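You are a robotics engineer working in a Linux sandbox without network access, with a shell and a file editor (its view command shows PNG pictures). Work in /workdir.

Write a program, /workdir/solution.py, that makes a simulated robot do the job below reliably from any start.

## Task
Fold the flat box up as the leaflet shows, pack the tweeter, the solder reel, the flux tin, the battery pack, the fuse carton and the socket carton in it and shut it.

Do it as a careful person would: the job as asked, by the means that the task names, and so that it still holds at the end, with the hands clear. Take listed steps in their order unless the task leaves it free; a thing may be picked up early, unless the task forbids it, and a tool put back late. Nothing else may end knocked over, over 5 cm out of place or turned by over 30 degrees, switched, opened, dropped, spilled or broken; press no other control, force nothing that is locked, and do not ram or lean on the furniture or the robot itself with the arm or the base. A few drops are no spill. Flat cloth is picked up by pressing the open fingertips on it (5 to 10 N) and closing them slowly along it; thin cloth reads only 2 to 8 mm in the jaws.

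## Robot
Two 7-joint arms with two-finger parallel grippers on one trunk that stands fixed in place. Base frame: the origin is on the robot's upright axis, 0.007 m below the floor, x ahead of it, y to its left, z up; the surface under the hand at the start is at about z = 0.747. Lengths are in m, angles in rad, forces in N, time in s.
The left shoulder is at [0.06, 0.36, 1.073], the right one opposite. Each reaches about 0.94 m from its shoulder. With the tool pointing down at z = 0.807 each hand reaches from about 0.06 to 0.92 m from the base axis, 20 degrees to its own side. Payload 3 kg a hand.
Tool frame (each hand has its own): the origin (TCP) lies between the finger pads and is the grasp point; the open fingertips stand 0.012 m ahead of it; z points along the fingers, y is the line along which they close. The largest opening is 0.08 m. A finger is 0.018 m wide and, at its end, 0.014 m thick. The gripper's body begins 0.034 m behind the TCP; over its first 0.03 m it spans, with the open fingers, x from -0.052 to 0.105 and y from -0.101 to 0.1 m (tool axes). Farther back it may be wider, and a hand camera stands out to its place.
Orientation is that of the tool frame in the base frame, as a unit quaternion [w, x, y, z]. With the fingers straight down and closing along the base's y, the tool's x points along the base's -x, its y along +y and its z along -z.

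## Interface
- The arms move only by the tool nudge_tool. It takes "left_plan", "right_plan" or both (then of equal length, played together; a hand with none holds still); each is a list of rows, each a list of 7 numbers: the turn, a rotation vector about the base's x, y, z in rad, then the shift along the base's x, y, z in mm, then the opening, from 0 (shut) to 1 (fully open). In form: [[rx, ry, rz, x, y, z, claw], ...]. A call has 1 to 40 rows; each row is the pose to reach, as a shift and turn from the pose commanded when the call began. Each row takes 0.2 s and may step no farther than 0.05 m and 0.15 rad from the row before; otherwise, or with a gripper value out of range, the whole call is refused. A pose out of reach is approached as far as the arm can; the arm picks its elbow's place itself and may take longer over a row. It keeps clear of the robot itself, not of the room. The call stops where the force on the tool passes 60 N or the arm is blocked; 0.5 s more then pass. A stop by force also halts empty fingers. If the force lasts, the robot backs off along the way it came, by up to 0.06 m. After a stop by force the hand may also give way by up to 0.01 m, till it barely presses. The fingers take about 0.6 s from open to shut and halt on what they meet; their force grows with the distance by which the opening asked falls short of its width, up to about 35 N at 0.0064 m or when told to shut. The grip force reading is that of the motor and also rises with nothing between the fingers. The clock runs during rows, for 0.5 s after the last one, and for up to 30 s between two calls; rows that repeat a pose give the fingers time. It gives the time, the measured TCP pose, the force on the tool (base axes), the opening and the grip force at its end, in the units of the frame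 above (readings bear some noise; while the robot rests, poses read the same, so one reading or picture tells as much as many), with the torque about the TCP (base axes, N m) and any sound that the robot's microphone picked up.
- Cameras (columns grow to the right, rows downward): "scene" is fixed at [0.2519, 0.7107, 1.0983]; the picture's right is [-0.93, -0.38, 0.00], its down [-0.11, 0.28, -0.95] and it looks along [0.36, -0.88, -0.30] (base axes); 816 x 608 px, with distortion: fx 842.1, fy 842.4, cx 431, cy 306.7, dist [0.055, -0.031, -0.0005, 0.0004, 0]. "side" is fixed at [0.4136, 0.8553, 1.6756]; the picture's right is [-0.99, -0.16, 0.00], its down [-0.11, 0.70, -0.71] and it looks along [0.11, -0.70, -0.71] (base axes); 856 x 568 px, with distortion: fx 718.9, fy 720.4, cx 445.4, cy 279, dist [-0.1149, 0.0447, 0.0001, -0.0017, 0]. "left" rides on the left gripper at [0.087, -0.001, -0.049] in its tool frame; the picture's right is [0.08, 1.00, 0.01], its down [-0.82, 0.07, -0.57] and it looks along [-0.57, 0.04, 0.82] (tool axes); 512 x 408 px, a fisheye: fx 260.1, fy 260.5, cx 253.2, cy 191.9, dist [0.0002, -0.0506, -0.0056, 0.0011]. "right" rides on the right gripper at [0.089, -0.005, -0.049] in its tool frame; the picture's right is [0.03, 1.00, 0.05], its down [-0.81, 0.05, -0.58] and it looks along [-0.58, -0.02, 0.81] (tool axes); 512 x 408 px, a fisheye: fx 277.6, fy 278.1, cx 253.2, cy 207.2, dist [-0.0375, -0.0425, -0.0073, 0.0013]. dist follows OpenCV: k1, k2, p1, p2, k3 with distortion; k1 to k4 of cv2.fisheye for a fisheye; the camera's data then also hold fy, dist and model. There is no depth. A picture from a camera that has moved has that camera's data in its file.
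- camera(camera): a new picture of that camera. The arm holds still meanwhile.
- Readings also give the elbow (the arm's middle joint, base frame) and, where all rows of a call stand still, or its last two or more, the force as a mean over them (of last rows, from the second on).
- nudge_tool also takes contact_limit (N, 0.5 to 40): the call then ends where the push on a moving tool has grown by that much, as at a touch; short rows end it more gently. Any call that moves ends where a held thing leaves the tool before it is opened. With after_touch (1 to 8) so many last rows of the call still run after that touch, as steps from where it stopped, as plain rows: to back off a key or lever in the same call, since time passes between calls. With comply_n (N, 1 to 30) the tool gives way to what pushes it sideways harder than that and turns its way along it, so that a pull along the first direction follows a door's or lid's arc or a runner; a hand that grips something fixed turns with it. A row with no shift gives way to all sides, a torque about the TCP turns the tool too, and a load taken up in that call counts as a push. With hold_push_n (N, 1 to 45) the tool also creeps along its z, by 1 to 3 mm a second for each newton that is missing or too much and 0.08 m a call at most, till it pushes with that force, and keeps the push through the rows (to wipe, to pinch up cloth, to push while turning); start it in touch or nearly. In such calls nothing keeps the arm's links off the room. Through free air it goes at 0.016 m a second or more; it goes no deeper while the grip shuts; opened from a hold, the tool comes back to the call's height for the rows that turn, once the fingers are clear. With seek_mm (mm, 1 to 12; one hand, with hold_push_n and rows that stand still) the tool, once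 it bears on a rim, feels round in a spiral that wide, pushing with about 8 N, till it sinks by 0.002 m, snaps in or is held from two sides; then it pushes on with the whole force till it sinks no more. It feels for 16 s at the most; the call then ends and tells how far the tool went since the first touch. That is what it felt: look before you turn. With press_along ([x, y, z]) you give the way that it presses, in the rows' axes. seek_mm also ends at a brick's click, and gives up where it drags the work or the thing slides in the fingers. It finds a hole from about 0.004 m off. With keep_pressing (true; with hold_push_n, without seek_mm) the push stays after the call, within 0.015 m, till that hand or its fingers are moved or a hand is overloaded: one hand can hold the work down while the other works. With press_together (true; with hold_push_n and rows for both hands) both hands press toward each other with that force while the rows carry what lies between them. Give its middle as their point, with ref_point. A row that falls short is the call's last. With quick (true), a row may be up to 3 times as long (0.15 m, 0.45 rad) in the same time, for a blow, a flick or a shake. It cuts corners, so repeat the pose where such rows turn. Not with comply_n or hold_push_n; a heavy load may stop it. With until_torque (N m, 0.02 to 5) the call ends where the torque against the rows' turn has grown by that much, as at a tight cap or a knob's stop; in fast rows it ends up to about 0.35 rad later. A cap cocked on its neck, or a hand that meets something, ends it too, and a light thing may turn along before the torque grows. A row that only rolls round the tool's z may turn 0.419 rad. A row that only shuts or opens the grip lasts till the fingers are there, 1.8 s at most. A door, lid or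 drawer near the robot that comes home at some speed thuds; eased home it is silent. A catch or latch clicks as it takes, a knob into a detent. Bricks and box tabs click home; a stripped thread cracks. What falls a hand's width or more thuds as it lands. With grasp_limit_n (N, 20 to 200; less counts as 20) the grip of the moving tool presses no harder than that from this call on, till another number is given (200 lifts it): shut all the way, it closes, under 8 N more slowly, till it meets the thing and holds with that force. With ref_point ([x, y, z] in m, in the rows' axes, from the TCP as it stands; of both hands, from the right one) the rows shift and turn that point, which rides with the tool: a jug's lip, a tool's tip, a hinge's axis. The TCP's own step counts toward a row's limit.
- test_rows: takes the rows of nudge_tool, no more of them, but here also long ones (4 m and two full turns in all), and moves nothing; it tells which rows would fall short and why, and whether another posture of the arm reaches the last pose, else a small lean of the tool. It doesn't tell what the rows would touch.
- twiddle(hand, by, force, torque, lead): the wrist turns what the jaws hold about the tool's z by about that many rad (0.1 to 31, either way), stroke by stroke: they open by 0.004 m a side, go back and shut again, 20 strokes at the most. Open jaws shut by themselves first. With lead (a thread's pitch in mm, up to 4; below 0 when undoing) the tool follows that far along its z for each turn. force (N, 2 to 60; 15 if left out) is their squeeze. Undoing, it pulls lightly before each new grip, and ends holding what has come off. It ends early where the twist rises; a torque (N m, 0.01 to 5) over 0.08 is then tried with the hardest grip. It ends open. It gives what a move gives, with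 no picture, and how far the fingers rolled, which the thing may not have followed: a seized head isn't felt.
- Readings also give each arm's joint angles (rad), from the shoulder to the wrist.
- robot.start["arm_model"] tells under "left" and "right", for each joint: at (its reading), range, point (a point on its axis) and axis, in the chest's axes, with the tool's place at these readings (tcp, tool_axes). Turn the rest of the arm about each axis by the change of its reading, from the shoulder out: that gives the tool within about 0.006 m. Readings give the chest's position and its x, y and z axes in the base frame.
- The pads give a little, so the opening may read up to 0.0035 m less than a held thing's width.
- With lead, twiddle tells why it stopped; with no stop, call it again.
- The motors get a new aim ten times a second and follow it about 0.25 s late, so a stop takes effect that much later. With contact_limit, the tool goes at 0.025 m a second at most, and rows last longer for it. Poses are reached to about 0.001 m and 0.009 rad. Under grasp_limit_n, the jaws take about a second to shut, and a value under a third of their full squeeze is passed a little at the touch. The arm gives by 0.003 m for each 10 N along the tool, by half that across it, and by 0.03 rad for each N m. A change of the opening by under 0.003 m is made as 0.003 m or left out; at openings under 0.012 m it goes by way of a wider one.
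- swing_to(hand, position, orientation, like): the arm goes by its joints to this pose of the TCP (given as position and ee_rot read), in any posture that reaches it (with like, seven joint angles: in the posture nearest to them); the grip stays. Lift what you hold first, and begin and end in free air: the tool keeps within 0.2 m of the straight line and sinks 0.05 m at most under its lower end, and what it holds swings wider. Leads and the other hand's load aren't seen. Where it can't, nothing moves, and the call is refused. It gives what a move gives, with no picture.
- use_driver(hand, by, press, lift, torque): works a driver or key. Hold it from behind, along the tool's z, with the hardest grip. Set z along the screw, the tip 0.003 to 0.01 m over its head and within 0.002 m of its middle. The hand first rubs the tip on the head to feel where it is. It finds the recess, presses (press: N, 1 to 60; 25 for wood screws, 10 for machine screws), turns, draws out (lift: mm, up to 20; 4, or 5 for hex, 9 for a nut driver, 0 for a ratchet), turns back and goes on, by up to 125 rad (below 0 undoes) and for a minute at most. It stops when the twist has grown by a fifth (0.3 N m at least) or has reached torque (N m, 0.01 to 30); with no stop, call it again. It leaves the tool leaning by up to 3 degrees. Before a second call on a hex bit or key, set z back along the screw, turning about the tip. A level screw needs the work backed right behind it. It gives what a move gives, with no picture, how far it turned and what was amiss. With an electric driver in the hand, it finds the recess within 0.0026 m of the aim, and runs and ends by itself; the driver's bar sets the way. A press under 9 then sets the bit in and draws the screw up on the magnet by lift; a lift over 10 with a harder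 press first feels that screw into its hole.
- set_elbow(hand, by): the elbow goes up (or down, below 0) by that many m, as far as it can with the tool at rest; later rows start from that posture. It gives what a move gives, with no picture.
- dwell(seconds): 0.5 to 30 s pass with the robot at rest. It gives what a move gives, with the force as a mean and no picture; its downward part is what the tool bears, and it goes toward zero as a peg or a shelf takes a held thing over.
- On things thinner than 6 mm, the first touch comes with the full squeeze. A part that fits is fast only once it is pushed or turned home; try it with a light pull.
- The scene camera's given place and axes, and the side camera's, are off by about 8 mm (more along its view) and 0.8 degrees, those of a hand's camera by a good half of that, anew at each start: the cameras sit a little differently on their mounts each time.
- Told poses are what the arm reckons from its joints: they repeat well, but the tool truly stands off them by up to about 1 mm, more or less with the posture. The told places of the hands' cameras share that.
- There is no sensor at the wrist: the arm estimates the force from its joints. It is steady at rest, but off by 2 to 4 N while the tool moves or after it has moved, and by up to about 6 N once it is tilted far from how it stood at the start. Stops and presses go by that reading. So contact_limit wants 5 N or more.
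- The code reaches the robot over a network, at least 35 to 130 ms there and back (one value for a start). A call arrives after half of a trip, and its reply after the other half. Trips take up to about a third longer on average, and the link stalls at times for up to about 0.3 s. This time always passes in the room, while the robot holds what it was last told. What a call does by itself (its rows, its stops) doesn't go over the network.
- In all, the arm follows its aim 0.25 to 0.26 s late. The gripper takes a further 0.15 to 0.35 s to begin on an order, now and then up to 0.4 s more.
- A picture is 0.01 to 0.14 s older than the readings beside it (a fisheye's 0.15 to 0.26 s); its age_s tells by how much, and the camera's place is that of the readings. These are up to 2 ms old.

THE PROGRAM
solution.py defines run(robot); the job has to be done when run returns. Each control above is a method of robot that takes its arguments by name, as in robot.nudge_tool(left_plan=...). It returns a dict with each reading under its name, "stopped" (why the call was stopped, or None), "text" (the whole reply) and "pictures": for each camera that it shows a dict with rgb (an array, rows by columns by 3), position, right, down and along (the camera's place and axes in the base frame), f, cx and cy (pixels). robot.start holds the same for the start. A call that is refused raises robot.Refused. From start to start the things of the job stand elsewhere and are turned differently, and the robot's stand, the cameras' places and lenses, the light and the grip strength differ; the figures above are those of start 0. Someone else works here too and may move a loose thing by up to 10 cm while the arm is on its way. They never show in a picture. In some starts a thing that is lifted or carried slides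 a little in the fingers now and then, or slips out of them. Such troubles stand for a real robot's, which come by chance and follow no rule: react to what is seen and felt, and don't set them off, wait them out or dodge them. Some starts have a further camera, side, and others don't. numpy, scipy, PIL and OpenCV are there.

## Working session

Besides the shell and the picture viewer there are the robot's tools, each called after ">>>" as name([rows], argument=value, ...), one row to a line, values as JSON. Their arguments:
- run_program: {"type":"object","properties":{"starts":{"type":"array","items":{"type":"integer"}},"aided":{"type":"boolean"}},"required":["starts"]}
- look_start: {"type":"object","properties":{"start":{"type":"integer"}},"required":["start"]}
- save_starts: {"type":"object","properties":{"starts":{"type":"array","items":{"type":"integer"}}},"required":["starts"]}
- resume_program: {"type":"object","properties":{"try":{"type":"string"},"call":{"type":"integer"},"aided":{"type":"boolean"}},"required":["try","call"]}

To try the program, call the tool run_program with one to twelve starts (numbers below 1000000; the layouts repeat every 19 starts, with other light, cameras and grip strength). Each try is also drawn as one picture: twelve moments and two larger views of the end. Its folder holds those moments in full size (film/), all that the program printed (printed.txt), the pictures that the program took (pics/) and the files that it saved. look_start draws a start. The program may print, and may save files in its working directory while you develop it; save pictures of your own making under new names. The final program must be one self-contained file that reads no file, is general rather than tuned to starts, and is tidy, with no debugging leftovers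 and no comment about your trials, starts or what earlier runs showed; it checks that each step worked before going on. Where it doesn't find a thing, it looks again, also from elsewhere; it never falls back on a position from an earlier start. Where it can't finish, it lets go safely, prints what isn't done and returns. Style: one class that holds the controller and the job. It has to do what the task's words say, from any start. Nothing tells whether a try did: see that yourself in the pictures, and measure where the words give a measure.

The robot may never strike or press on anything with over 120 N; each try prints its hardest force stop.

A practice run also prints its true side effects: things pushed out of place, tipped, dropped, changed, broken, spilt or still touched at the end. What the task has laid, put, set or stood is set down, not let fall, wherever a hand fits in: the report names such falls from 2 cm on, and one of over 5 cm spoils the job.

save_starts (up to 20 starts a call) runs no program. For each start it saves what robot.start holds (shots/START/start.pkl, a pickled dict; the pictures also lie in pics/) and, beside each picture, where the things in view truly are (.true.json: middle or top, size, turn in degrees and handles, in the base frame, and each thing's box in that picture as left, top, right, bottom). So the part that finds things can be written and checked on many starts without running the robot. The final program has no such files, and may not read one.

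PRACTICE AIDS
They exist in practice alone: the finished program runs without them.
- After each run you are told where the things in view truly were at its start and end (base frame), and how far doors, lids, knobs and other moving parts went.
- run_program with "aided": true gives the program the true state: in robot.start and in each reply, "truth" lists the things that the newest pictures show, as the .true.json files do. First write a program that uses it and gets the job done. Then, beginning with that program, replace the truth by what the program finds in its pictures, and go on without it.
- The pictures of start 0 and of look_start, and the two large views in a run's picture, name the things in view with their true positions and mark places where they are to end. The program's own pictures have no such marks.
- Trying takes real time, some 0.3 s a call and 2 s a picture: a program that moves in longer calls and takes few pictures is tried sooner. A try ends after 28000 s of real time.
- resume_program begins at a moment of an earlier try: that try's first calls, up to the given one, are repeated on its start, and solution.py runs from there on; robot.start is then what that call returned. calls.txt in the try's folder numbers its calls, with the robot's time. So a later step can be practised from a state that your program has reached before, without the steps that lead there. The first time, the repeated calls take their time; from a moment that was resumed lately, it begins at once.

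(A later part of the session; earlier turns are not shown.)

```bash
cd /workdir/dev; cat wrap.py fake.py tr.py pair.py kin.py jl.py ed.py tv.py
```

```text
import sys,pickle,warnings,traceback; sys.path.insert(0,'/workdir/dev'); warnings.simplefilter('ignore')
import job
from job import *
np.set_printoptions(precision=1,suppress=True,linewidth=200)
NAMES={'front wall':'front','wall top':'top','inner wall':'inner','back wall':'back','lid':'lid','lid flap':'flap'}
for a,b in(('side','side'),('front ear','front ear'),('back ear','back ear'),('lid wing','wing')): NAMES['right '+a]=b+'+'; NAMES['left '+a]=b+'-'
SH=lambda n:''.join(w[0] for w in n.split())+(n[-1] if n[-1] in'+-' else n[1])
class Proxy:
    def __init__(s,r,n): s.r=r; s.n=n; s.start=r.start; s.Refused=r.Refused; s.T={}; s.age={}; s.eat(r.start)
    def eat(s,x):
        for t in x.get('truth',[]): s.T[t['name']]=t; s.age[t['name']]=s.n
    def __getattr__(s,k):
        def f(**a):
            x=getattr(s.r,k)(**a); s.n+=1; s.eat(x)
            if 'clock' in x:
                s.clock=x['clock']; g=sys._getframe(1)
                while g.f_code.co_name in('move','work','wait','squeeze'): g=g.f_back
                j=getattr(s,'job',None); ex=[l for l in x['text'].split('\n') if not l.startswith(('left_','right_','chest','clock','left joints','right joints','stops so far'))]
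                if ex and k!='swing_to': print('  !',s.n,g.f_code.co_name,[e[:90] for e in ex],file=open('rep.txt','a'))
                if j is not None and j.box is not None:
                    j.reply=x; t=f'{s.n} {s.clock:.0f}s {g.f_code.co_name}:{g.f_lineno}'
                    for h in HANDS:
                        if h+'_plan' in a or np.linalg.norm(x[h+'_contact_force'])>8: t+=f" {h[0]}{to_frame(j.box,j.measured(h)[0]).round()} f{(np.array(x[h+'_contact_force'])@axes_of(j.box)).round()} g{x[h+'_finger_gap']*1000:.0f}"
                    open('joints.txt','a').write(repr((s.n,g.f_code.co_name,[x[h+'_joint angles'] for h in HANDS],[x[h+'_elbow'] for h in HANDS]))+'\n')
                    open('log.txt','a').write(' '.join((t+' '+j.truth()).replace('. ',' ').replace('.]',']').split())+'\n')
            return x
        return f
class Dev(Job):
    def __init__(s,robot,state=None,call=None):
        n=0
        if state: n=int(state.split('/')[1]); D=pickle.load(open(f'/workdir/runs/{state}.pkl','rb')); fresh='left_position' in robot.start; robot.start.update({} if fresh else D['reply'])
        super().__init__(Proxy(robot,n)); s.robot.job=s; s.shown={}
        if state:
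            s.__dict__.update(D); s.robot.T={**D['T'],**s.robot.T}; s.robot.clock=robot.start['clock']
            if call: s.robot.n=call; s.reply=robot.start; s.aim={h:s.measured(h) for h in HANDS}
    def true_angles(s):
        A={NAMES[n[9:]]:t['now'] for n,t in s.robot.T.items() if 'now' in t and n[9:] in NAMES}
        return A if s.fore=='left' else {k.translate({43:45,45:43}):v for k,v in A.items()}
    def truth(s):
        b=s.robot.T.get('flat box')
        if not b: return ''
        return f"b{to_frame(s.box,np.array(b['centre'])*1000).round()} y{(b['yaw']-s.box[3]+180)%360-180:.0f} "+(f"t{b['tilt']} " if b['tilt'] else '')+' '.join(f'{SH(k)}={v:.0f}' for k,v in s.true_angles().items() if abs(v-s.shown.get(k,0))>1.5 and not s.shown.update({k:v}))
    def save(s,pre=''):
        D={k:v for k,v in s.__dict__.items() if k!='robot'}; D['tangles']=s.true_angles(); D['T']=dict(s.robot.T)
        D['views']=[{**v,'rgb':np.float16(v['rgb']),'grey':None} for v in s.views]
        D['reply']={k:v for k,v in s.reply.items() if k!='pictures'}
        pickle.dump(D,open(f'{pre}{s.robot.n}.pkl','wb'))
    def go(s,first=0,last=99):
        for k,(task,*a) in list(enumerate(s.steps()))[first:last]:
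            try: s.achieve(task,*a)
            finally: s.report(f'#{k}')
    def inspect(s,*a,**k):
        new=not s.views
        try: super().inspect(*a,**k)
        finally:
            if new and s.views: s.save()
    def close_up(s,hand,place):
        v=super().close_up(hand,place); s.views=[v]; s.save('c'); s.views=[]; return v
    def report(s,tag):
        A=s.true_angles(); s.__dict__.setdefault('told',{})
        print(s.robot.n,f'{s.robot.clock:.0f}s',tag,'%.2f'%agreement(s.views,s.box,s.angles),' '.join(s.truth().split()),' '.join(f'{SH(k)}={v:.0f}/{s.angles[k]:.0f}' for k,v in A.items() if abs(v-s.told.get(k,0))>2.5 and not s.told.update({k:v})),file=open('rep.txt','a'))
        s.save()
import sys,time; sys.path.insert(0,'/workdir/dev')
from kin import ARM,Rot
import numpy as np
np.set_printoptions(precision=1,suppress=True,linewidth=200)
H=('left','right')
class Fake:
    """kinematics only"""
    class Refused(Exception): pass
    def __init__(s):
        s.q={'left':np.array([-.1,0,.3,2.3,0,.9,.2]),'right':np.array([-.1,0,.3,2.3,0,.9,.2])}
        s.P={h:ARM[h].fk(s.q[h])[:2] for h in H}; s.g={h:.08 for h in H}; s.t=0; s.reset(); s.start=s.rep()
    def reset(s): s.m=dict(hand=(999,''),link=(999,''),jm=(999,''),err=(0,''),elb=(0,''))
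    def rep(s):
        r={'stopped':None,'text':'','clock':s.t}
        for h in H:
            q=Rot.from_matrix(s.P[h][1]).as_quat(); r.update({h+'_position':s.P[h][0],h+'_ee_rot':[q[3],*q[:3]],h+'_finger_gap':s.g[h],h+'_joint angles':s.q[h],h+'_contact_force':[0,0,0]})
        return r
    def note(s,e):
        f=sys._getframe(2)
        while f.f_code.co_name in('move','work','nudge_tool'): f=f.f_back
        w=f'{f.f_code.co_name}:{f.f_lineno}'
        a,b=ARM['left'],ARM['right']; D=1000*(np.linalg.norm(a.spheres(s.q['left'])[:,None]-b.spheres(s.q['right'])[None],axis=2)-a.sr[:,None]-b.sr[None])
        for k,v in dict(hand=D[13:,13:].min(),link=min(D[:13].min(),D[:,:13].min()),jm=57.3*min(ARM[h].margin(s.q[h]) for h in H),err=-e*1000,elb=1000*b.fk(s.q['right'])[2][3][1]).items():
            if round(v)<s.m[k][0]: s.m[k]=(round(v),w)
    def nudge_tool(s,**a):
        P0=dict(s.P); hs=[h for h in H if h+'_plan' in a]; prev={h:np.zeros(7) for h in hs}
        for i in range(len(a[hs[0]+'_plan'])):
            e=0
            for h in hs:
                r=np.array(a[h+'_plan'][i]); assert np.linalg.norm(r[3:6]-prev[h][3:6])<=50 and (Rot.from_rotvec(r[:3])*Rot.from_rotvec(prev[h][:3]).inv()).magnitude()<=.15; prev[h]=r
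                s.P[h]=(P0[h][0]+r[3:6]/1000,Rot.from_rotvec(r[:3]).as_matrix()@P0[h][1]); s.g[h]=r[6]*.08
                s.q[h],x=ARM[h].step(s.q[h],*s.P[h],it=8); e=max(e,x)
            s.note(e); s.t+=.2
        s.t+=.65; return s.rep()
    def dwell(s,seconds): s.t+=seconds; return s.rep()
    def swing_to(s,hand,position,orientation,like):
        s.q[hand],e=ARM[hand].line(np.array(like,float),np.array(position),Rot.from_quat([*orientation[1:],orientation[0]]).as_matrix()); s.t+=3; s.swings=getattr(s,'swings',0)+1; return s.rep()
from job import *
class Dry(Job):
    def look_from(s,poses):
        s.move({h:[p] for h,p in poses.items()})
        for h in poses: s.tuck_elbow(h)
        return []
import job
job.fit_box=lambda v,f,a,*k,**kw:(f,a); job.agreement=lambda *a:1
if __name__=='__main__':
    worst={}
    for box in eval(sys.argv[1]):
        r=Fake(); j=Dry(r); j.box=np.array([box[0],box[1],740,box[2]],float); j.fore,j.aft=HANDS if cosd(box[2])<0 else HANDS[::-1]
        j.look_around(); j.inspect()
        for n,f,*a in j.steps()[2:]:
            if 'pack' in n: continue
            if len(sys.argv)>2 and not any(w in n for w in sys.argv[2:]): continue
            r.reset(); a[1](*a[2:]); j.inspect()
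            for k,v in r.m.items(): worst.setdefault(n,{}).setdefault(k,[]).append(v)
    lim=dict(hand=25,link=28,jm=8,err=-1,elb=-385)
    for n,m in worst.items(): print(n[-12:],*[f'{k}={[a for a,b in v]}@{min(v)[1]}' for k,v in m.items() if min(v)[0]<lim[k]])
import sys; sys.path.insert(0,'/workdir/dev')
from fake import *
from kin import clear
box=eval(sys.argv[1]); r=Fake(); j=Dry(r); j.box=np.array([box[0],box[1],740,box[2]],float); j.fore,j.aft=HANDS if cosd(box[2])<0 else HANDS[::-1]
j.look_around(); j.inspect()
def spy(k):
    o=getattr(r,k)
    def f(**a):
        r.reset(); x=o(**a); g=sys._getframe(1)
        while g.f_code.co_name in('move','work'): g=g.f_back
        if g.f_code.co_name!='lower': print(f'{g.f_code.co_name}:{g.f_lineno}',*[np.degrees(r.q[h]).round().astype(int).tolist() for h in H],*[v[0] for v in r.m.values()])
        return x
    setattr(r,k,f)
spy('nudge_tool'); spy('swing_to')
for n,f,*a in j.steps():
    if any(w in n for w in sys.argv[2:]): a[1](*a[2:]); j.inspect()
import sys; sys.path.insert(0,'/workdir/dev')
from fake import *
from kin import clear
def ik(j,h,pose,sw=0):
    tip,R,g=pose_to_base(j.box,pose); s=1 if h=='right' else -1
    x,y,_=tip-212*R[:,2]-SHOULDERS[h]; b=s*np.arctan2(y,x); roll=s*np.arctan2(R[1,0]*x-R[0,0]*y,-R[0,0]*x-R[1,0]*y)
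    q=np.array([b,.5,0,2.,0,.6,roll])
    for _ in range(3):
        q[::2]=b-sw,sw*1.1,0,roll
        q,e=ARM[h].line(q,(tip-12*R[:,2])/1000,R)
    return q,e
def test(j,poses,sw=(0,0),v=False):
    (ql,el),(qr,er)=[ik(j,h,poses[h],w) for h,w in zip(HANDS,sw)]
    c,(a,b)=clear(ql,qr,True)
    if v: print(a,b,ARM['left'].spheres(ql)[a]*1000,ARM['right'].spheres(qr)[b]*1000,ARM['right'].fk(qr)[2][3]*1000)
    return round(c*1000) if max(el,er)<1e-3 else -999
def mk(box):
    j=Dry(Fake()); j.box=np.array([box[0],box[1],740,box[2]],float); j.fore,j.aft=HANDS if cosd(box[2])<0 else HANDS[::-1]; return j
if __name__=='__main__':
  for box in[(490,70,180),(540,10,180),(565,-25,180),(565,30,180),(565,70,180)]:
    j=mk(box); P=j.side_pushers(214)
    for sway in(0,12):
        print(box,sway,test(j,{'left':P['left'](124,2,NARROW,sway=sway),'right':P['right'](48,3,lean=2.5,sway=-10)},v=True))
  j=mk((510,-110,0))
  for b in((68,32),(76,60),(85,82)): print(test(j,{'right':at_near_wing(85,*b),'left':astride_far_wing(85,*b)},v=True),[test(j,{'right':at_near_wing(85,*b),'left':astride_far_wing(85,*b)},sw) for sw in((.5,0),(0,.5),(0,-.5),(.5,.5))])
import numpy as np, pickle
from scipy.spatial.transform import Rotation as Rot
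ST=pickle.load(open('/workdir/shots/0/start.pkl','rb'))
def rodr(a,t):
    K=np.array([[0,-a[2],a[1]],[a[2],0,-a[0]],[-a[1],a[0],0]]); return np.eye(3)+np.sin(t)*K+(1-np.cos(t))*K@K
class Arm:
    def __init__(s,h):
        m=ST['arm_model'][h]; c=np.array([0,0,1.073]); s.h=h
        s.at=np.array(m['at']); s.rng=np.array(m['range']); s.pt=np.array(m['point'])+c; s.ax=np.array(m['axis']); s.ax/=np.linalg.norm(s.ax,axis=1)[:,None]
        s.tcp=np.array(m['tcp'])+c; s.R=Rot.from_matrix(np.array(m['tool_axes']).T).as_matrix()
        W=s.pt[4]; z5=s.ax[4]*np.sign(s.ax[4]@(W-s.pt[3])); m=1 if h=='left' else -1; y5=-m*s.ax[5]*np.sign(s.ax[5][1]); tz=s.R[:,2]
        x6=s.pt[6]-W; x6-=tz*(x6@tz); x6/=np.linalg.norm(x6)
        S=[(3,s.pt[3]+y5*.05,.06),(3,s.pt[3]-y5*.05,.06),(4,W-z5*.3,.06),
           (4,W+y5*.055,.055),(4,W+y5*.078,.055),(4,W-z5*.22,.06),(4,W+y5*.05-z5*.18,.05),(4,W+y5*.08-z5*.13,.033),(4,W+y5*.09-z5*.08,.033),
           (5,W-y5*.0,.055),(5,W+x6*.088-tz*.04,.052),(5,W+x6*.088+tz*.01,.052)]
        T=lambda x,y,z:s.tcp+s.R@np.array([x,m*y,z])
        S+=[(6,T(0,0,-.135),.047),(6,T(0,.06,-.122),.03)]
        S+=[(6,T(0,y,z),r) for y in(-.075,-.04,0,.04,.075) for z,r in((-.085,.031),(-.058,.026))]
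        S+=[(6,T(.094,0,-.059),.02),(6,T(.06,0,-.08),.012),(6,T(0,0,-.02),.018),(6,T(0,0,0),.013)]
        s.sl=np.array([a for a,b,c in S]); s.sp=np.array([b for a,b,c in S]); s.sr=np.array([c for a,b,c in S])
    def fk(s,q):
        R=np.eye(3); t=np.zeros(3); P=[];A=[];Rs=[];ts=[]
        for i in range(7):
            P.append(R@s.pt[i]+t); A.append(R@s.ax[i])
            r=rodr(s.ax[i],q[i]-s.at[i]); t=t+R@(s.pt[i]-r@s.pt[i]); R=R@r; Rs.append(R); ts.append(t)
        s.Rs,s.ts=np.array(Rs),np.array(ts)
        return R@s.tcp+t,R@s.R,np.array(P),np.array(A)
    def spheres(s,q):
        s.fk(q); return np.einsum('nij,nj->ni',s.Rs[s.sl],s.sp)+s.ts[s.sl]
    def step(s,q,p,R,it=6,pull=0.):
        q=q.copy()
        for _ in range(it):
            p0,R0,P,A=s.fk(q); e=np.r_[p-p0,.3*Rot.from_matrix(R@R0.T).as_rotvec()]
            if np.linalg.norm(e)<2e-4: break
            J=np.vstack([np.cross(A,p0-P).T,.3*A.T]); 
            dq=J.T@np.linalg.solve(J@J.T+1e-4*np.eye(6),e)
            lim=(q+dq<s.rng[:,0])|(q+dq>s.rng[:,1])
            if lim.any(): J[:,lim]=0; dq=J.T@np.linalg.solve(J@J.T+1e-4*np.eye(6),e)
            q=np.clip(q+dq*min(1,.3/np.abs(dq).max()),s.rng[:,0],s.rng[:,1])
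        return q,np.linalg.norm(e)
    def line(s,q,p,R):
        p0,R0,_,_=s.fk(q); rv=Rot.from_matrix(R@R0.T).as_rotvec(); n=int(max(np.linalg.norm(p-p0)/.05,np.linalg.norm(rv)/.2))+1
        for k in range(1,n+1): q,e=s.step(q,p0+(p-p0)*k/n,Rot.from_rotvec(rv*k/n).as_matrix()@R0,3 if k<n else 12)
        return q,e
    def margin(s,q): return min((q-s.rng[:,0]).min(),(s.rng[:,1]-q).min())
ARM={h:Arm(h) for h in('left','right')}
def clear(ql,qr,full=False):
    a,b=ARM['left'],ARM['right']; D=np.linalg.norm(a.spheres(ql)[:,None]-b.spheres(qr)[None],axis=2)-a.sr[:,None]-b.sr[None]
    return (D.min(),np.unravel_index(D.argmin(),D.shape)) if full else D.min()
import sys; from kin import *
np.set_printoptions(precision=0,suppress=True)
a,b=map(int,sys.argv[2:4]) if len(sys.argv)>2 else (0,0)
for l in open(f'/workdir/runs/{sys.argv[1]}/joints.txt'):
    n,f,q,e=eval(l); q=np.array(q); c,(i,k)=clear(*q,True)
    if a<=n<=b or (not b and (c<.02 or e[1][1]<-.385)): print(n,f,*np.degrees(q).round().astype(int).tolist(),round(c*1000),i,k,round(e[0][1]*1000),round(e[1][1]*1000))
def ed(path,*pairs):
    s=open('/workdir/dev/'+path).read()
    for a,b in zip(pairs[::2],pairs[1::2]):
        assert s.count(a)==1,(s.count(a),a)
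        s=s.replace(a,b)
    open('/workdir/dev/'+path,'w').write(s)
def put(path,text):
    """replace the functions or methods defined in text by name; a new one goes after the one before it"""
    import re
    s=open('/workdir/dev/'+path).read(); text=text.strip('\n'); ind=re.match(' *',text).group(); end=None
    for blk in re.split(r'\n+(?=%sdef )'%ind,text):
        name=re.match(r' *def (\w+)',blk).group(1)
        m=re.search(r'^%sdef %s\(.*(\n+%s .*)*'%(ind,name,ind),s,re.M)
        if m: a,b=m.span()
        else: a=b=end; blk=('\n\n' if ind else '\n\n\n')+blk
        s=s[:a]+blk+s[b:]; end=a+len(blk)
    open('/workdir/dev/'+path,'w').write(s)
def cut(path,*names):
    import re
    s=open('/workdir/dev/'+path).read()
    for name in names:
        m=re.search(r'^( *)def %s\(.*(\n+\1 .*)*\n+'%name,s,re.M); s=s[:m.start()]+s[m.end():]
    open('/workdir/dev/'+path,'w').write(s)
import sys,pickle,glob,json,time,warnings; sys.path.insert(0,'/workdir/dev'); warnings.simplefilter('ignore')
from geo import *
np.set_printoptions(precision=1,suppress=True,linewidth=200)
def truth(n):
    T={}
    for f in glob.glob(f'/workdir/shots/{n}/pics/*.true.json'): T.update({t['name']:t for t in json.load(open(f))['things']})
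    return T
def loadviews(d):
    seat={h:np.zeros(6) for h in HANDS}; V=[]
    for h,pic,r in pickle.load(open(d+'/views.pkl','rb')):
        q=r[h+'_ee_rot']; V.append(make_view(pic,np.array(r[h+'_position'])*1000,Rotation.from_quat([*q[1:],q[0]]).as_matrix(),r[h+'_finger_gap']*1000,seat[h]))
    return V,seat
def tframe(n):
    b=truth(n)['flat box']; return np.array([b['centre'][0]*1000,b['centre'][1]*1000,(b['centre'][2]*1000-1.5+b['foot_top_z'][0]*1000+b['foot_top_z'][1]*1000-3)/3,b['yaw']])
def whiten(V,f):
    P=to_base(f,lattice(np.linspace(-80,80,9),np.linspace(-160,260,20),[3])[:,:,0])
    for v in V: v['white']=np.nanmedian([sample(w['rgb'],project(w,P)) for w in V if w['seat'] is v['seat']],axis=(0,1,2))
def startviews(n):
    r=pickle.load(open(f'/workdir/shots/{n}/start.pkl','rb')); V=[]
    for h in HANDS:
        q=r[h+'_ee_rot']; V.append(make_view(r['pictures'][h],np.array(r[h+'_position'])*1000,Rotation.from_quat([*q[1:],q[0]]).as_matrix(),80,np.zeros(6)))
    return V
SHOTS=sorted(int(d.split('/')[-1]) for d in glob.glob('/workdir/shots/*'))
def sheet(ims,cols,out='a'):
    ims=[np.clip(np.nan_to_num(i),0,255).astype(np.uint8) for i in ims]; ims=[i if i.ndim==3 else np.dstack([i]*3) for i in ims]; ims+=[0*ims[0]]*(-len(ims)%cols)
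    cv2.imwrite(f'/workdir/dev/{out}.png',np.vstack([np.hstack(ims[i:i+cols]) for i in range(0,len(ims),cols)])[:,:,::-1])
def state(p):
    D=pickle.load(open(p if p.startswith('/') else f'/workdir/runs/{p}.pkl','rb'))
    for v in D['views']: v['rgb']=np.float32(v['rgb']); v['grey']=v['rgb'].mean(2)
    return D
```

```bash
cd /workdir/dev; cat geo.py
```

```text
from contextlib import suppress

import cv2
import numpy as np
from scipy import ndimage
from scipy.optimize import least_squares, linear_sum_assignment
from scipy.spatial.transform import Rotation

X, Y, Z = np.eye(3)
HANDS = ('left', 'right')


# ---------------------------------------------------------------- geometry

def sind(a):
    return np.sin(np.radians(a))


def cosd(a):
    return np.cos(np.radians(a))


def unit(v):
    return v / (np.linalg.norm(v, axis=-1, keepdims=True) + 1e-9)


def turn(axis, degrees=1.0):
    return cv2.Rodrigues(np.asarray(axis, float) * np.radians(degrees))[0]


def axes_of(frame):
    """A frame is (x, y, z, yaw). It is mirrored where need be, so that its x always points to the robot."""
    return turn(Z, frame[3]) * [1 if cosd(frame[3]) < 0 else -1, 1, 1]


def to_base(frame, points):
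    return np.asarray(points, float) @ axes_of(frame).T + frame[:3]


def to_frame(frame, points):
    return (np.asarray(points, float) - frame[:3]) @ axes_of(frame)


def lattice(*axes):
    return np.stack(np.meshgrid(*axes, indexing='ij'), -1)


# ---------------------------------------------------------------- the box

def cutting_plan():
    """Each panel's parent and outline in the flat blank; its crease joins the first and last corner."""
    def band(*half):
        return np.array([*half, *[(-x, y) for x, y in half[::-1]]])

    plan = {'floor': (None, band((96.5, -81.5), (96.5, 81.5))),
            'front': ('floor', band((97.5, -81.5), (97.5, -126.5))),
            'top': ('front', band((94, -126.5), (94, -133.6))),
            'inner': ('top', band((94, -133.6), (92, -177), (70, -177), (70, -179.5), (37, -179.5), (37, -177))),
            'back': ('floor', band((96.5, 81.5), (96.5, 126.5))),
            'lid': ('back', band((93, 126.5), (93, 279.6))),
            'flap': ('lid', band((88.5, 279.6), (76.5, 319)))}
    for s, tag in ((1, '+'), (-1, '-')):
        for name, parent, corners in (
                ('side', 'floor', [(96.5, -78.4), (142, -78.4), (142, 78.4), (96.5, 78.4)]),
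                ('front ear', 'side' + tag, [(99.5, -78.4), (99.5, -137.5), (129.5, -137.5), (140.5, -117), (140.5, -78.4)]),
                ('back ear', 'side' + tag, [(99.5, 78.4), (99.5, 132), (129.5, 132), (140.5, 112), (140.5, 78.4)]),
                ('wing', 'lid', [(92, 133), (106, 140), (118, 152), (126, 165), (130, 177), (130, 261.5), (92, 275)])):
            plan[name + tag] = (parent, np.array(corners) * [s, 1])
    return plan


PANELS = cutting_plan()
CARD = 3.0


def edge_marks(corners, spacing=6.0):
    """Points along a panel's outline, in its middle plane, with their outward directions."""
    sense = np.sign(cv2.contourArea(np.float32(corners), oriented=True))
    points, outward = [], []
    for a, b in zip(corners, np.roll(corners, -1, 0)):
        n = int(np.ceil(np.linalg.norm(b - a) / spacing))
        points += [[*(a + (b - a) * (k + .5) / n), CARD / 2] for k in range(n)]
        outward += [sense * np.cross([*unit(b - a), 0], Z)] * n
    return np.array(points), np.array(outward)


MARKS = {name: edge_marks(corners) for name, (_, corners) in PANELS.items()}
OWNER = np.concatenate([[name] * len(points) for name, (points, _) in MARKS.items()])
CREASES = {name: (np.array([*c[0], CARD / 2]), np.sign(cv2.contourArea(np.float32(c), oriented=True))
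                  * np.array([*unit(c[0] - c[-1]), 0])) for name, (_, c) in PANELS.items()}


def folded(angles):
    """The edge marks of the box with these crease angles: places, outward directions, face normals."""
    placed, marks = {None: (np.eye(3), np.zeros(3))}, []
    for name, (parent, _) in PANELS.items():
        R, t = placed[parent]
        pivot, axis = CREASES[name]
        fold = turn(axis, angles.get(name, 0))
        R, t = placed[name] = R @ fold, t + R @ (pivot - fold @ pivot)
        points, outward = MARKS[name]
        marks.append([points @ R.T + t, outward @ R.T, np.tile(R[:, 2], (len(points), 1))])
    return np.concatenate(marks, axis=1)


# ---------------------------------------------------------------- pictures

def eye(view):
    """The camera's place and axes, corrected for how it sits on its bracket."""
    return view['at'] + view['axes'] @ view['seat'][:3], view['axes'] @ turn(view['seat'][3:])


def project(view, points):
    at, axes = eye(view)
    x, y, z = np.moveaxis((points - at) @ axes, -1, 0)
    r = np.hypot(x, y) + 1e-9
    angle = np.minimum(np.arctan2(r, z), 1.2)
    scale = angle * np.polyval([*view['dist'][::-1], 1], angle ** 2) / r
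    return np.stack([x * scale * view['f'] + view['cx'], y * scale * view['fy'] + view['cy']], -1)


def sample(image, pixels):
    pixels = np.float32(pixels)
    return cv2.remap(image, pixels[..., 0], pixels[..., 1], cv2.INTER_LINEAR, borderValue=(np.nan,) * 4)


def make_view(picture, tcp, tool, gap, seat):
    """A hand camera's picture, blanked outside the lens and where the hand itself shows."""
    view = {key: picture[key] for key in ('f', 'fy', 'cx', 'cy', 'dist')}
    view.update(at=np.array(picture['position']) * 1000, seat=seat,
                axes=Rotation.from_matrix(np.column_stack([picture[k] for k in ('right', 'down', 'along')])).as_matrix())
    rgb = cv2.GaussianBlur(np.float32(picture['rgb']), (0, 0), .7)
    clear = np.zeros(rgb.shape[:2], np.uint8)
    cv2.circle(clear, (round(view['cx']), round(view['cy'])), round(.47 * rgb.shape[1]), 1, -1)
    for s in (1, -1):
        for ys, zs in (((gap / 2 - 6, gap / 2 + 21), (-12, 20)), ((gap / 2 - 6, gap / 2 + 36), (-34, -4)), ((0, 110), (-45, -27))):
            corners = lattice([-10, 14], s * np.linspace(*ys, 4), zs).reshape(-1, 3) @ tool.T + tcp
            cv2.fillConvexPoly(clear, cv2.convexHull(np.int32(project(view, corners))), 0)
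    rgb[clear == 0] = np.nan
    view.update(rgb=rgb, grey=rgb.mean(2))
    return view


def outline(view, frame, angles, whole=False):
    """The marks on the box's silhouette: their numbers, face offsets, pixels and outward pixel directions."""
    points, outward, normal = folded(angles)
    squareness = (unit(to_frame(frame, eye(view)[0]) - points) * normal).sum(1)
    offset = np.sign(squareness)[:, None] * CARD / 2
    points = points + normal * offset
    pixels, ahead, out = project(view, to_base(frame, [points, points + np.cross(normal, outward), points + outward]))
    across = unit((ahead - pixels)[:, ::-1] * [1, -1])
    across *= np.sign((across * (out - pixels)).sum(1))[:, None]
    drawn = pixels - pixels.min(0) + 8
    covered = np.zeros(np.int32(drawn.max(0) + 9)[::-1], np.float32)
    for name in PANELS:
        cv2.fillPoly(covered, [np.int32(np.round(drawn[OWNER == name]))], 1)
    beyond = sample(covered, drawn[:, None] + across[:, None] * np.array([[2.5], [5]]))
    seen = sample(view['grey'], pixels[:, None] + across[:, None] * np.array([[-4], [4]]))
    keep = np.flatnonzero((beyond.max(1) < .5) & (whole | np.isfinite(seen).all(1)) & (abs(squareness) > .15))
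    return keep, offset[keep], pixels[keep], across[keep]


def find_edges(view, pixels, across, reach):
    """Along each direction, the offset of the best step from light to dark, and whether there is one."""
    steps = np.arange(-reach - 1, reach + 1.1, .25)
    line = sample(view['grey'], pixels[:, None] + across[:, None] * steps[:, None])
    drop = cv2.GaussianBlur(np.nan_to_num(line[:, :-8] - line[:, 8:]), (7, 1), 0)
    best = (drop * (1 - .4 * (steps[4:-4] / reach) ** 2)).argmax(1)
    rows = np.arange(len(best))
    return steps[best + 4], (drop[rows, best] > .08 * line[rows, best]) & (abs(steps[best + 4]) < reach)


def search_box(views, frame, angles, shifts, turns):
    """The few frames, among these shifts and turns, whose silhouette is lightest inside and darkest outside."""
    points, outward, _ = folded(angles)
    shifts = lattice(*shifts, [0]).reshape(-1, 1, 3)
    score = np.zeros((len(turns), len(shifts)))
    for view in views:
        keep = outline(view, frame, angles, whole=True)[0][::7]
        for i, by in enumerate(turns):
            inside, outside = (sample(view['grey'], project(view, shifts + to_base(frame + [0, 0, 0, by], marks)))
                               for marks in points[keep] + np.multiply.outer([-10, 10], outward[keep]))
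            score[i] += np.nansum(np.clip(np.log((inside + 4) / (outside + 4)), -.3, .5), axis=1)
    return [frame + [*shifts[score[i].argmax(), 0], turns[i]] for i in np.argsort(-score.max(1))[:6]]


def fit_box(views, frame, angles, loose=(), calibrate=False, level=True, reaches=(16, 8, 4, 3)):
    """Fits the frame and the loose creases to the pictures; with calibrate, also the height and the cameras' seats."""
    seats = list({id(view['seat']): view['seat'] for view in views}.values()) if calibrate else []
    prior = np.concatenate([frame, [angles[name] for name in loose], np.zeros(6 * len(seats))])
    spread = np.concatenate([[30, 30, 20 if calibrate and level else .01, 10], [10] * len(loose), [3, 3, 5, .35, .35, .35] * len(seats)])
    state = np.concatenate([prior[:4 + len(loose)], *seats])

    def unpack(values):
        for seat, part in zip(seats, values[4 + len(loose):].reshape(-1, 6)):
            seat[:] = part
        return values[:4], {**angles, **dict(zip(loose, values[4:]))}

    def misfit(values):
        now, bends = unpack(values)
        points, _, normal = folded(bends)
        errors = [((project(view, to_base(now, points[keep] + normal[keep] * offset)) - goal) * across).sum(1)
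                  for view, keep, offset, goal, across in matches]
        errors = np.concatenate([[], *errors]) / (reach / 6)
        return np.concatenate([np.sign(errors) * np.sqrt(np.log1p(errors ** 2)), 2 * (values - prior) / spread])

    for reach in reaches:
        matches = []
        for view in views:
            keep, offset, pixels, across = outline(view, *unpack(state))
            if len(keep):
                shift, ok = find_edges(view, pixels, across, reach)
                matches.append((view, keep[ok], offset[ok], (pixels + across * shift[:, None])[ok], across[ok]))
        state = least_squares(misfit, state, x_scale='jac', ftol=1e-3, max_nfev=12).x
    return unpack(state)


def agreement(views, frame, angles):
    """The share of the box's silhouette that lies on an edge in the pictures."""
    hits = []
    for view in views:
        keep, _, pixels, across = outline(view, frame, angles)
        if len(keep):
            hits += list(find_edges(view, pixels, across, 2)[1])
    return sum(hits) / max(len(hits), 40)


def find_box(views, guess, angles, span, turns):
    """The box's frame, within these spans and turns of a guess."""
    shifts = [np.arange(-half, half + 1, 16) for half in span]
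    frames = [fit_box(views, frame, angles, reaches=(20, 10, 6))[0] for frame in search_box(views, guess, angles, shifts, turns)]
    return max(frames, key=lambda frame: agreement(views, frame, angles))


# ---------------------------------------------------------------- the bench and the parts

CELL = 4.0
TALL = 400
CELLS = lattice(np.arange(200, 1060, CELL), np.arange(-800, 720, CELL), [0.0])[:, :, 0]

# hue (None for black), usual size, whether round, share of the height (from the top) that has the hue
PARTS = {'tweeter': (None, (42, 42, 19), True, .3),
         'solder reel': (133, (42, 42, 20), True, 1),
         'flux tin': (48, (41, 41, 18), True, .3),
         'battery pack': (221, (52, 30, 16), False, 1),
         'fuse carton': (0, (47, 30, 18), False, .8),
         'socket carton': (23, (48, 32, 20), False, .8)}


def morph(image, operation, cells):
    return cv2.morphologyEx(np.float32(image), operation, cv2.getStructuringElement(cv2.MORPH_ELLIPSE, (cells, cells)))


def colours(view, points):
    """The colours at these points, as shares of the card's white."""
    return np.float32(sample(view['rgb'], project(view, points)) / view['white'])


def against(rgb, wood):
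    """How much lighter than the wood these colours are, and how their tint differs (logarithms)."""
    ratio = np.log((rgb + .02) / (wood + .02))
    return ratio.mean(-1), ratio - ratio.mean(-1, keepdims=True)


def unlike(rgb, wood):
    """Over 1 for colours that the wood does not take on, even in a shadow."""
    light, tint = against(rgb, wood)
    return np.nan_to_num(np.hypot(np.maximum(light / .3, -light / .7), np.linalg.norm(tint, axis=-1) / .13))


def likeness(rgb, hue, wood):
    """How strongly each pixel shows a part's colour."""
    if hue is None:
        light, tint = against(rgb, wood)
        dark = np.clip(.1 - light - np.clip(tint @ [1, 0, -1], -.4, .4), 0, 1.2) / 2
        return np.nan_to_num(dark * np.clip(2 - np.ptp(rgb, axis=-1) / .12, 0, 1))
    h, s, v = cv2.split(cv2.cvtColor(np.nan_to_num(rgb), cv2.COLOR_RGB2HSV))
    floor, width, gain = (np.ptp(wood), 22, 1) if hue < 90 else (.03, 45, 2)
    return gain * np.maximum(s * v - floor, 0) * np.exp(-(((h - hue + 180) % 360 - 180) / width) ** 2)


def score_parts(views, wood, height):
    """For each part and cell, how much a patch of that part's colour and size shows there, white print included."""
    total, weights = 0, .01
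    for view in views:
        top = colours(view, CELLS + [0, 0, height + 17])
        nearness = 300 / np.linalg.norm(CELLS + [0, 0, height] - view['at'], axis=2)
        weight = morph(np.isfinite(top[..., 0]), cv2.MORPH_ERODE, 13) * nearness ** 4
        white = np.nan_to_num(np.maximum(top[..., 2] - wood[2] - .05, 0))
        patches = []
        for hue, _, disc, _ in PARTS.values():
            patch = likeness(top, hue, wood)
            if hue is not None:
                patch = np.minimum(morph(patch, cv2.MORPH_DILATE, 9), patch + 2 * white)
            patch = morph(patch, cv2.MORPH_CLOSE, 5)
            patches.append(cv2.GaussianBlur(morph(patch, cv2.MORPH_OPEN, 7) - morph(patch, cv2.MORPH_OPEN, 19), (0, 0), 2.5))
        total, weights = total + weight * np.array(patches), weights + weight
    return np.float32(total / weights)


def find_parts(views, wood, allowed, height):
    """Where the parts are, of those that show."""
    scores = score_parts(views, wood, height)
    best = scores.max(0)
    rows, cols = np.nonzero((best == morph(best, cv2.MORPH_DILATE, 13)) & (best > .06) & allowed)
    table = scores[:, rows, cols]
    return {list(PARTS)[i]: CELLS[rows[j], cols[j]] + [0, 0, height]
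            for i, j in zip(*linear_sum_assignment(-table)) if table[i, j] > .06}


def fit_silhouette(hull, slant, size, disc):
    """Fits a disc or a block of about this size, seen at a slant, to an outline: misfit, middle, yaw and scale."""
    angles, yaws = np.arange(0, 360, 6), np.arange(90, 270, 2)[:, None]
    ways = np.column_stack([cosd(angles), sind(angles)])
    extent = (hull @ ways.T).max(0)
    middle = 2 * extent @ ways / len(ways)
    extent = extent - ways @ middle - size[2] / 2 * abs(ways @ slant)
    radius = size[0] / 2 if disc else 2
    models = radius + (size[0] / 2 - radius) * abs(cosd(angles - yaws)) + (size[1] / 2 - radius) * abs(sind(angles - yaws))
    scales = np.clip(models @ extent / (models ** 2).sum(1), .88, 1.14)
    misfits = np.sqrt(np.mean((extent - scales[:, None] * models) ** 2, axis=1))
    best = misfits.argmin()
    return misfits[best], middle, yaws[best, 0], scales[best]


def fit_part(view, name, near, wood, others, span=125):
    """The frame and the size, as it lies, of a part that shows near this place and not at the others' places; or None."""
    hue, (length, width, height), disc, share = PARTS[name]
    faces = [((length, width, height), disc, share), ((length, height * (share if disc else 1), width), False, 1 - disc * .7),
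             ((width, height, length), False, 1 - disc * .7)]
    middle = near[:3] + height / 2 * Z
    top = colours(view, lattice(*[np.arange(-span, span)] * 2, [0])[:, :, 0] + middle)
    like = cv2.GaussianBlur(likeness(top, hue, wood), (0, 0), .8)
    like = cv2.morphologyEx(like, cv2.MORPH_TOPHAT, np.ones((61, 61)))
    whole = cv2.erode(np.uint8(np.isfinite(top[..., 0])), None, iterations=2, borderValue=0)
    fits = []
    for peak in like[(like == ndimage.maximum_filter(like, 41)) & (like > .15)]:
        level = np.uint8(like > (.5 if hue is None else .3) * peak)
        labels = ndimage.label(cv2.morphologyEx(level, cv2.MORPH_CLOSE, np.ones((5, 5))))[0]
        patch = labels == labels[like == peak][0]
        hull = cv2.convexHull(np.argwhere(patch))[:, 0] - span + middle[:2]
        slant = (hull.mean(0) - view['at'][:2]) / (view['at'][2] - middle[2])
        for k, (size, round_face, shown) in enumerate(faces):
            misfit, place, yaw, scale = fit_silhouette(hull, slant * shown, size, round_face)
            place -= slant * (size[2] * (1 - shown / 2) - height / 2) * (not disc or round_face)
            if misfit < 2.5 and whole[patch].all() and all(np.linalg.norm(place - other[:2]) > 22 for other in others):
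                doubt = misfit + .4 * (k > 0) + np.linalg.norm(place - near[:2]) / 100 - 2 * peak
                fits.append((doubt, (np.r_[place, near[2], yaw], scale * np.maximum(size, height))))
    return min(fits, key=lambda fit: fit[0])[1] if fits else None


def find_rim(tops, through, heading, offsets, turns, half):
    """The straight line of strongest colour change near a given one: a point on it and its inward heading."""
    def strength(offset, by):
        inward = turn(Z, heading + by)
        line = through + inward[:, 0] * offset + np.outer(np.arange(-half, half, 8), inward[:, 1])
        cells = (line + np.multiply.outer([6, -6], inward[:, :1].T) - CELLS[0, 0])[..., 1::-1] / CELL
        light, tint = against(*np.concatenate([sample(top, cells) for top in tops], axis=1))
        steps = np.column_stack([light, 4 * tint])[np.isfinite(light)]
        return np.linalg.norm(np.median(steps, axis=0)) if len(steps) > 40 else 0

    offset, by = max(lattice(offsets, turns).reshape(-1, 2), key=lambda line: strength(*line))
    return through + turn(Z, heading + by)[:, 0] * offset, heading + by


def smooth_wood(top, where):
    """The colour that bare wood would have in each cell of this picture."""
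    x, y, _ = np.moveaxis(CELLS / 1000, -1, 0)
    where = where & np.isfinite(top[..., 0])
    x, y = np.clip(x, x[where].min(), x[where].max()), np.clip(y, y[where].min(), y[where].max())
    terms, logs = np.stack([x ** 0, x, y, x * x, x * y, y * y], -1), np.log(top + .02)
    fit = np.median(logs[where], axis=0)
    for _ in range(4):
        error = np.linalg.norm(logs - fit, axis=2)
        near = where & (error <= np.percentile(error[where], 75))
        fit = terms @ np.linalg.lstsq(terms[near], logs[near], rcond=None)[0]
    return np.exp(fit) - .02


def chart_bench(views, frame):
    """The wood's colour, the bench's frame at its front right corner, and how high things may stand on each cell."""
    blank = np.zeros(CELLS.shape[:2], np.uint8)
    marks = (to_base(frame, folded({})[0]) - CELLS[0, 0])[:, 1::-1] / CELL
    for name in PANELS:
        cv2.fillPoly(blank, [np.int32(np.round(marks[OWNER == name]))], 1)
    blank = morph(blank, cv2.MORPH_DILATE, 7) > 0
    tops = [np.where(blank[..., None], np.nan, colours(view, CELLS + [0, 0, frame[2]])) for view in views]

    front, heading = find_rim(tops, 255 * X, 0, np.arange(0, frame[0] - 310, 4), np.arange(-14, 15), 500)
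    deep = turn(Z, heading)[:, 0]
    end, _ = find_rim(tops, front + 220 * deep, heading + 90, np.arange(-780, -430, 4), [0], 200)
    bench = np.array([*(end - 220 * deep)[:2], frame[2], heading + 180])
    ahead, beyond, _ = np.moveaxis(to_frame(bench, CELLS), -1, 0)

    open_bench = (ahead < -8) & (beyond < -8) & ~blank
    wood = np.nanmedian(np.array(tops)[:, open_bench & (ahead > -380)], axis=(0, 1))
    even = [top / smooth_wood(top, open_bench & (ahead > -400)) * wood for top in tops]
    top = np.ma.median(np.ma.masked_invalid(even), axis=0).filled(np.nan)
    taken = open_bench & (unlike(top, wood) > 1)
    bulky = morph(morph(taken, cv2.MORPH_CLOSE, 3), cv2.MORPH_OPEN, 19)
    bulky = morph(morph(bulky, cv2.MORPH_DILATE, 11) * taken, cv2.MORPH_CLOSE, 15)
    heights = np.where((bulky > 0) | (beyond > 0), TALL, 16 * ndimage.binary_opening(taken, np.ones((2, 2))))
    return wood, bench, heights
```

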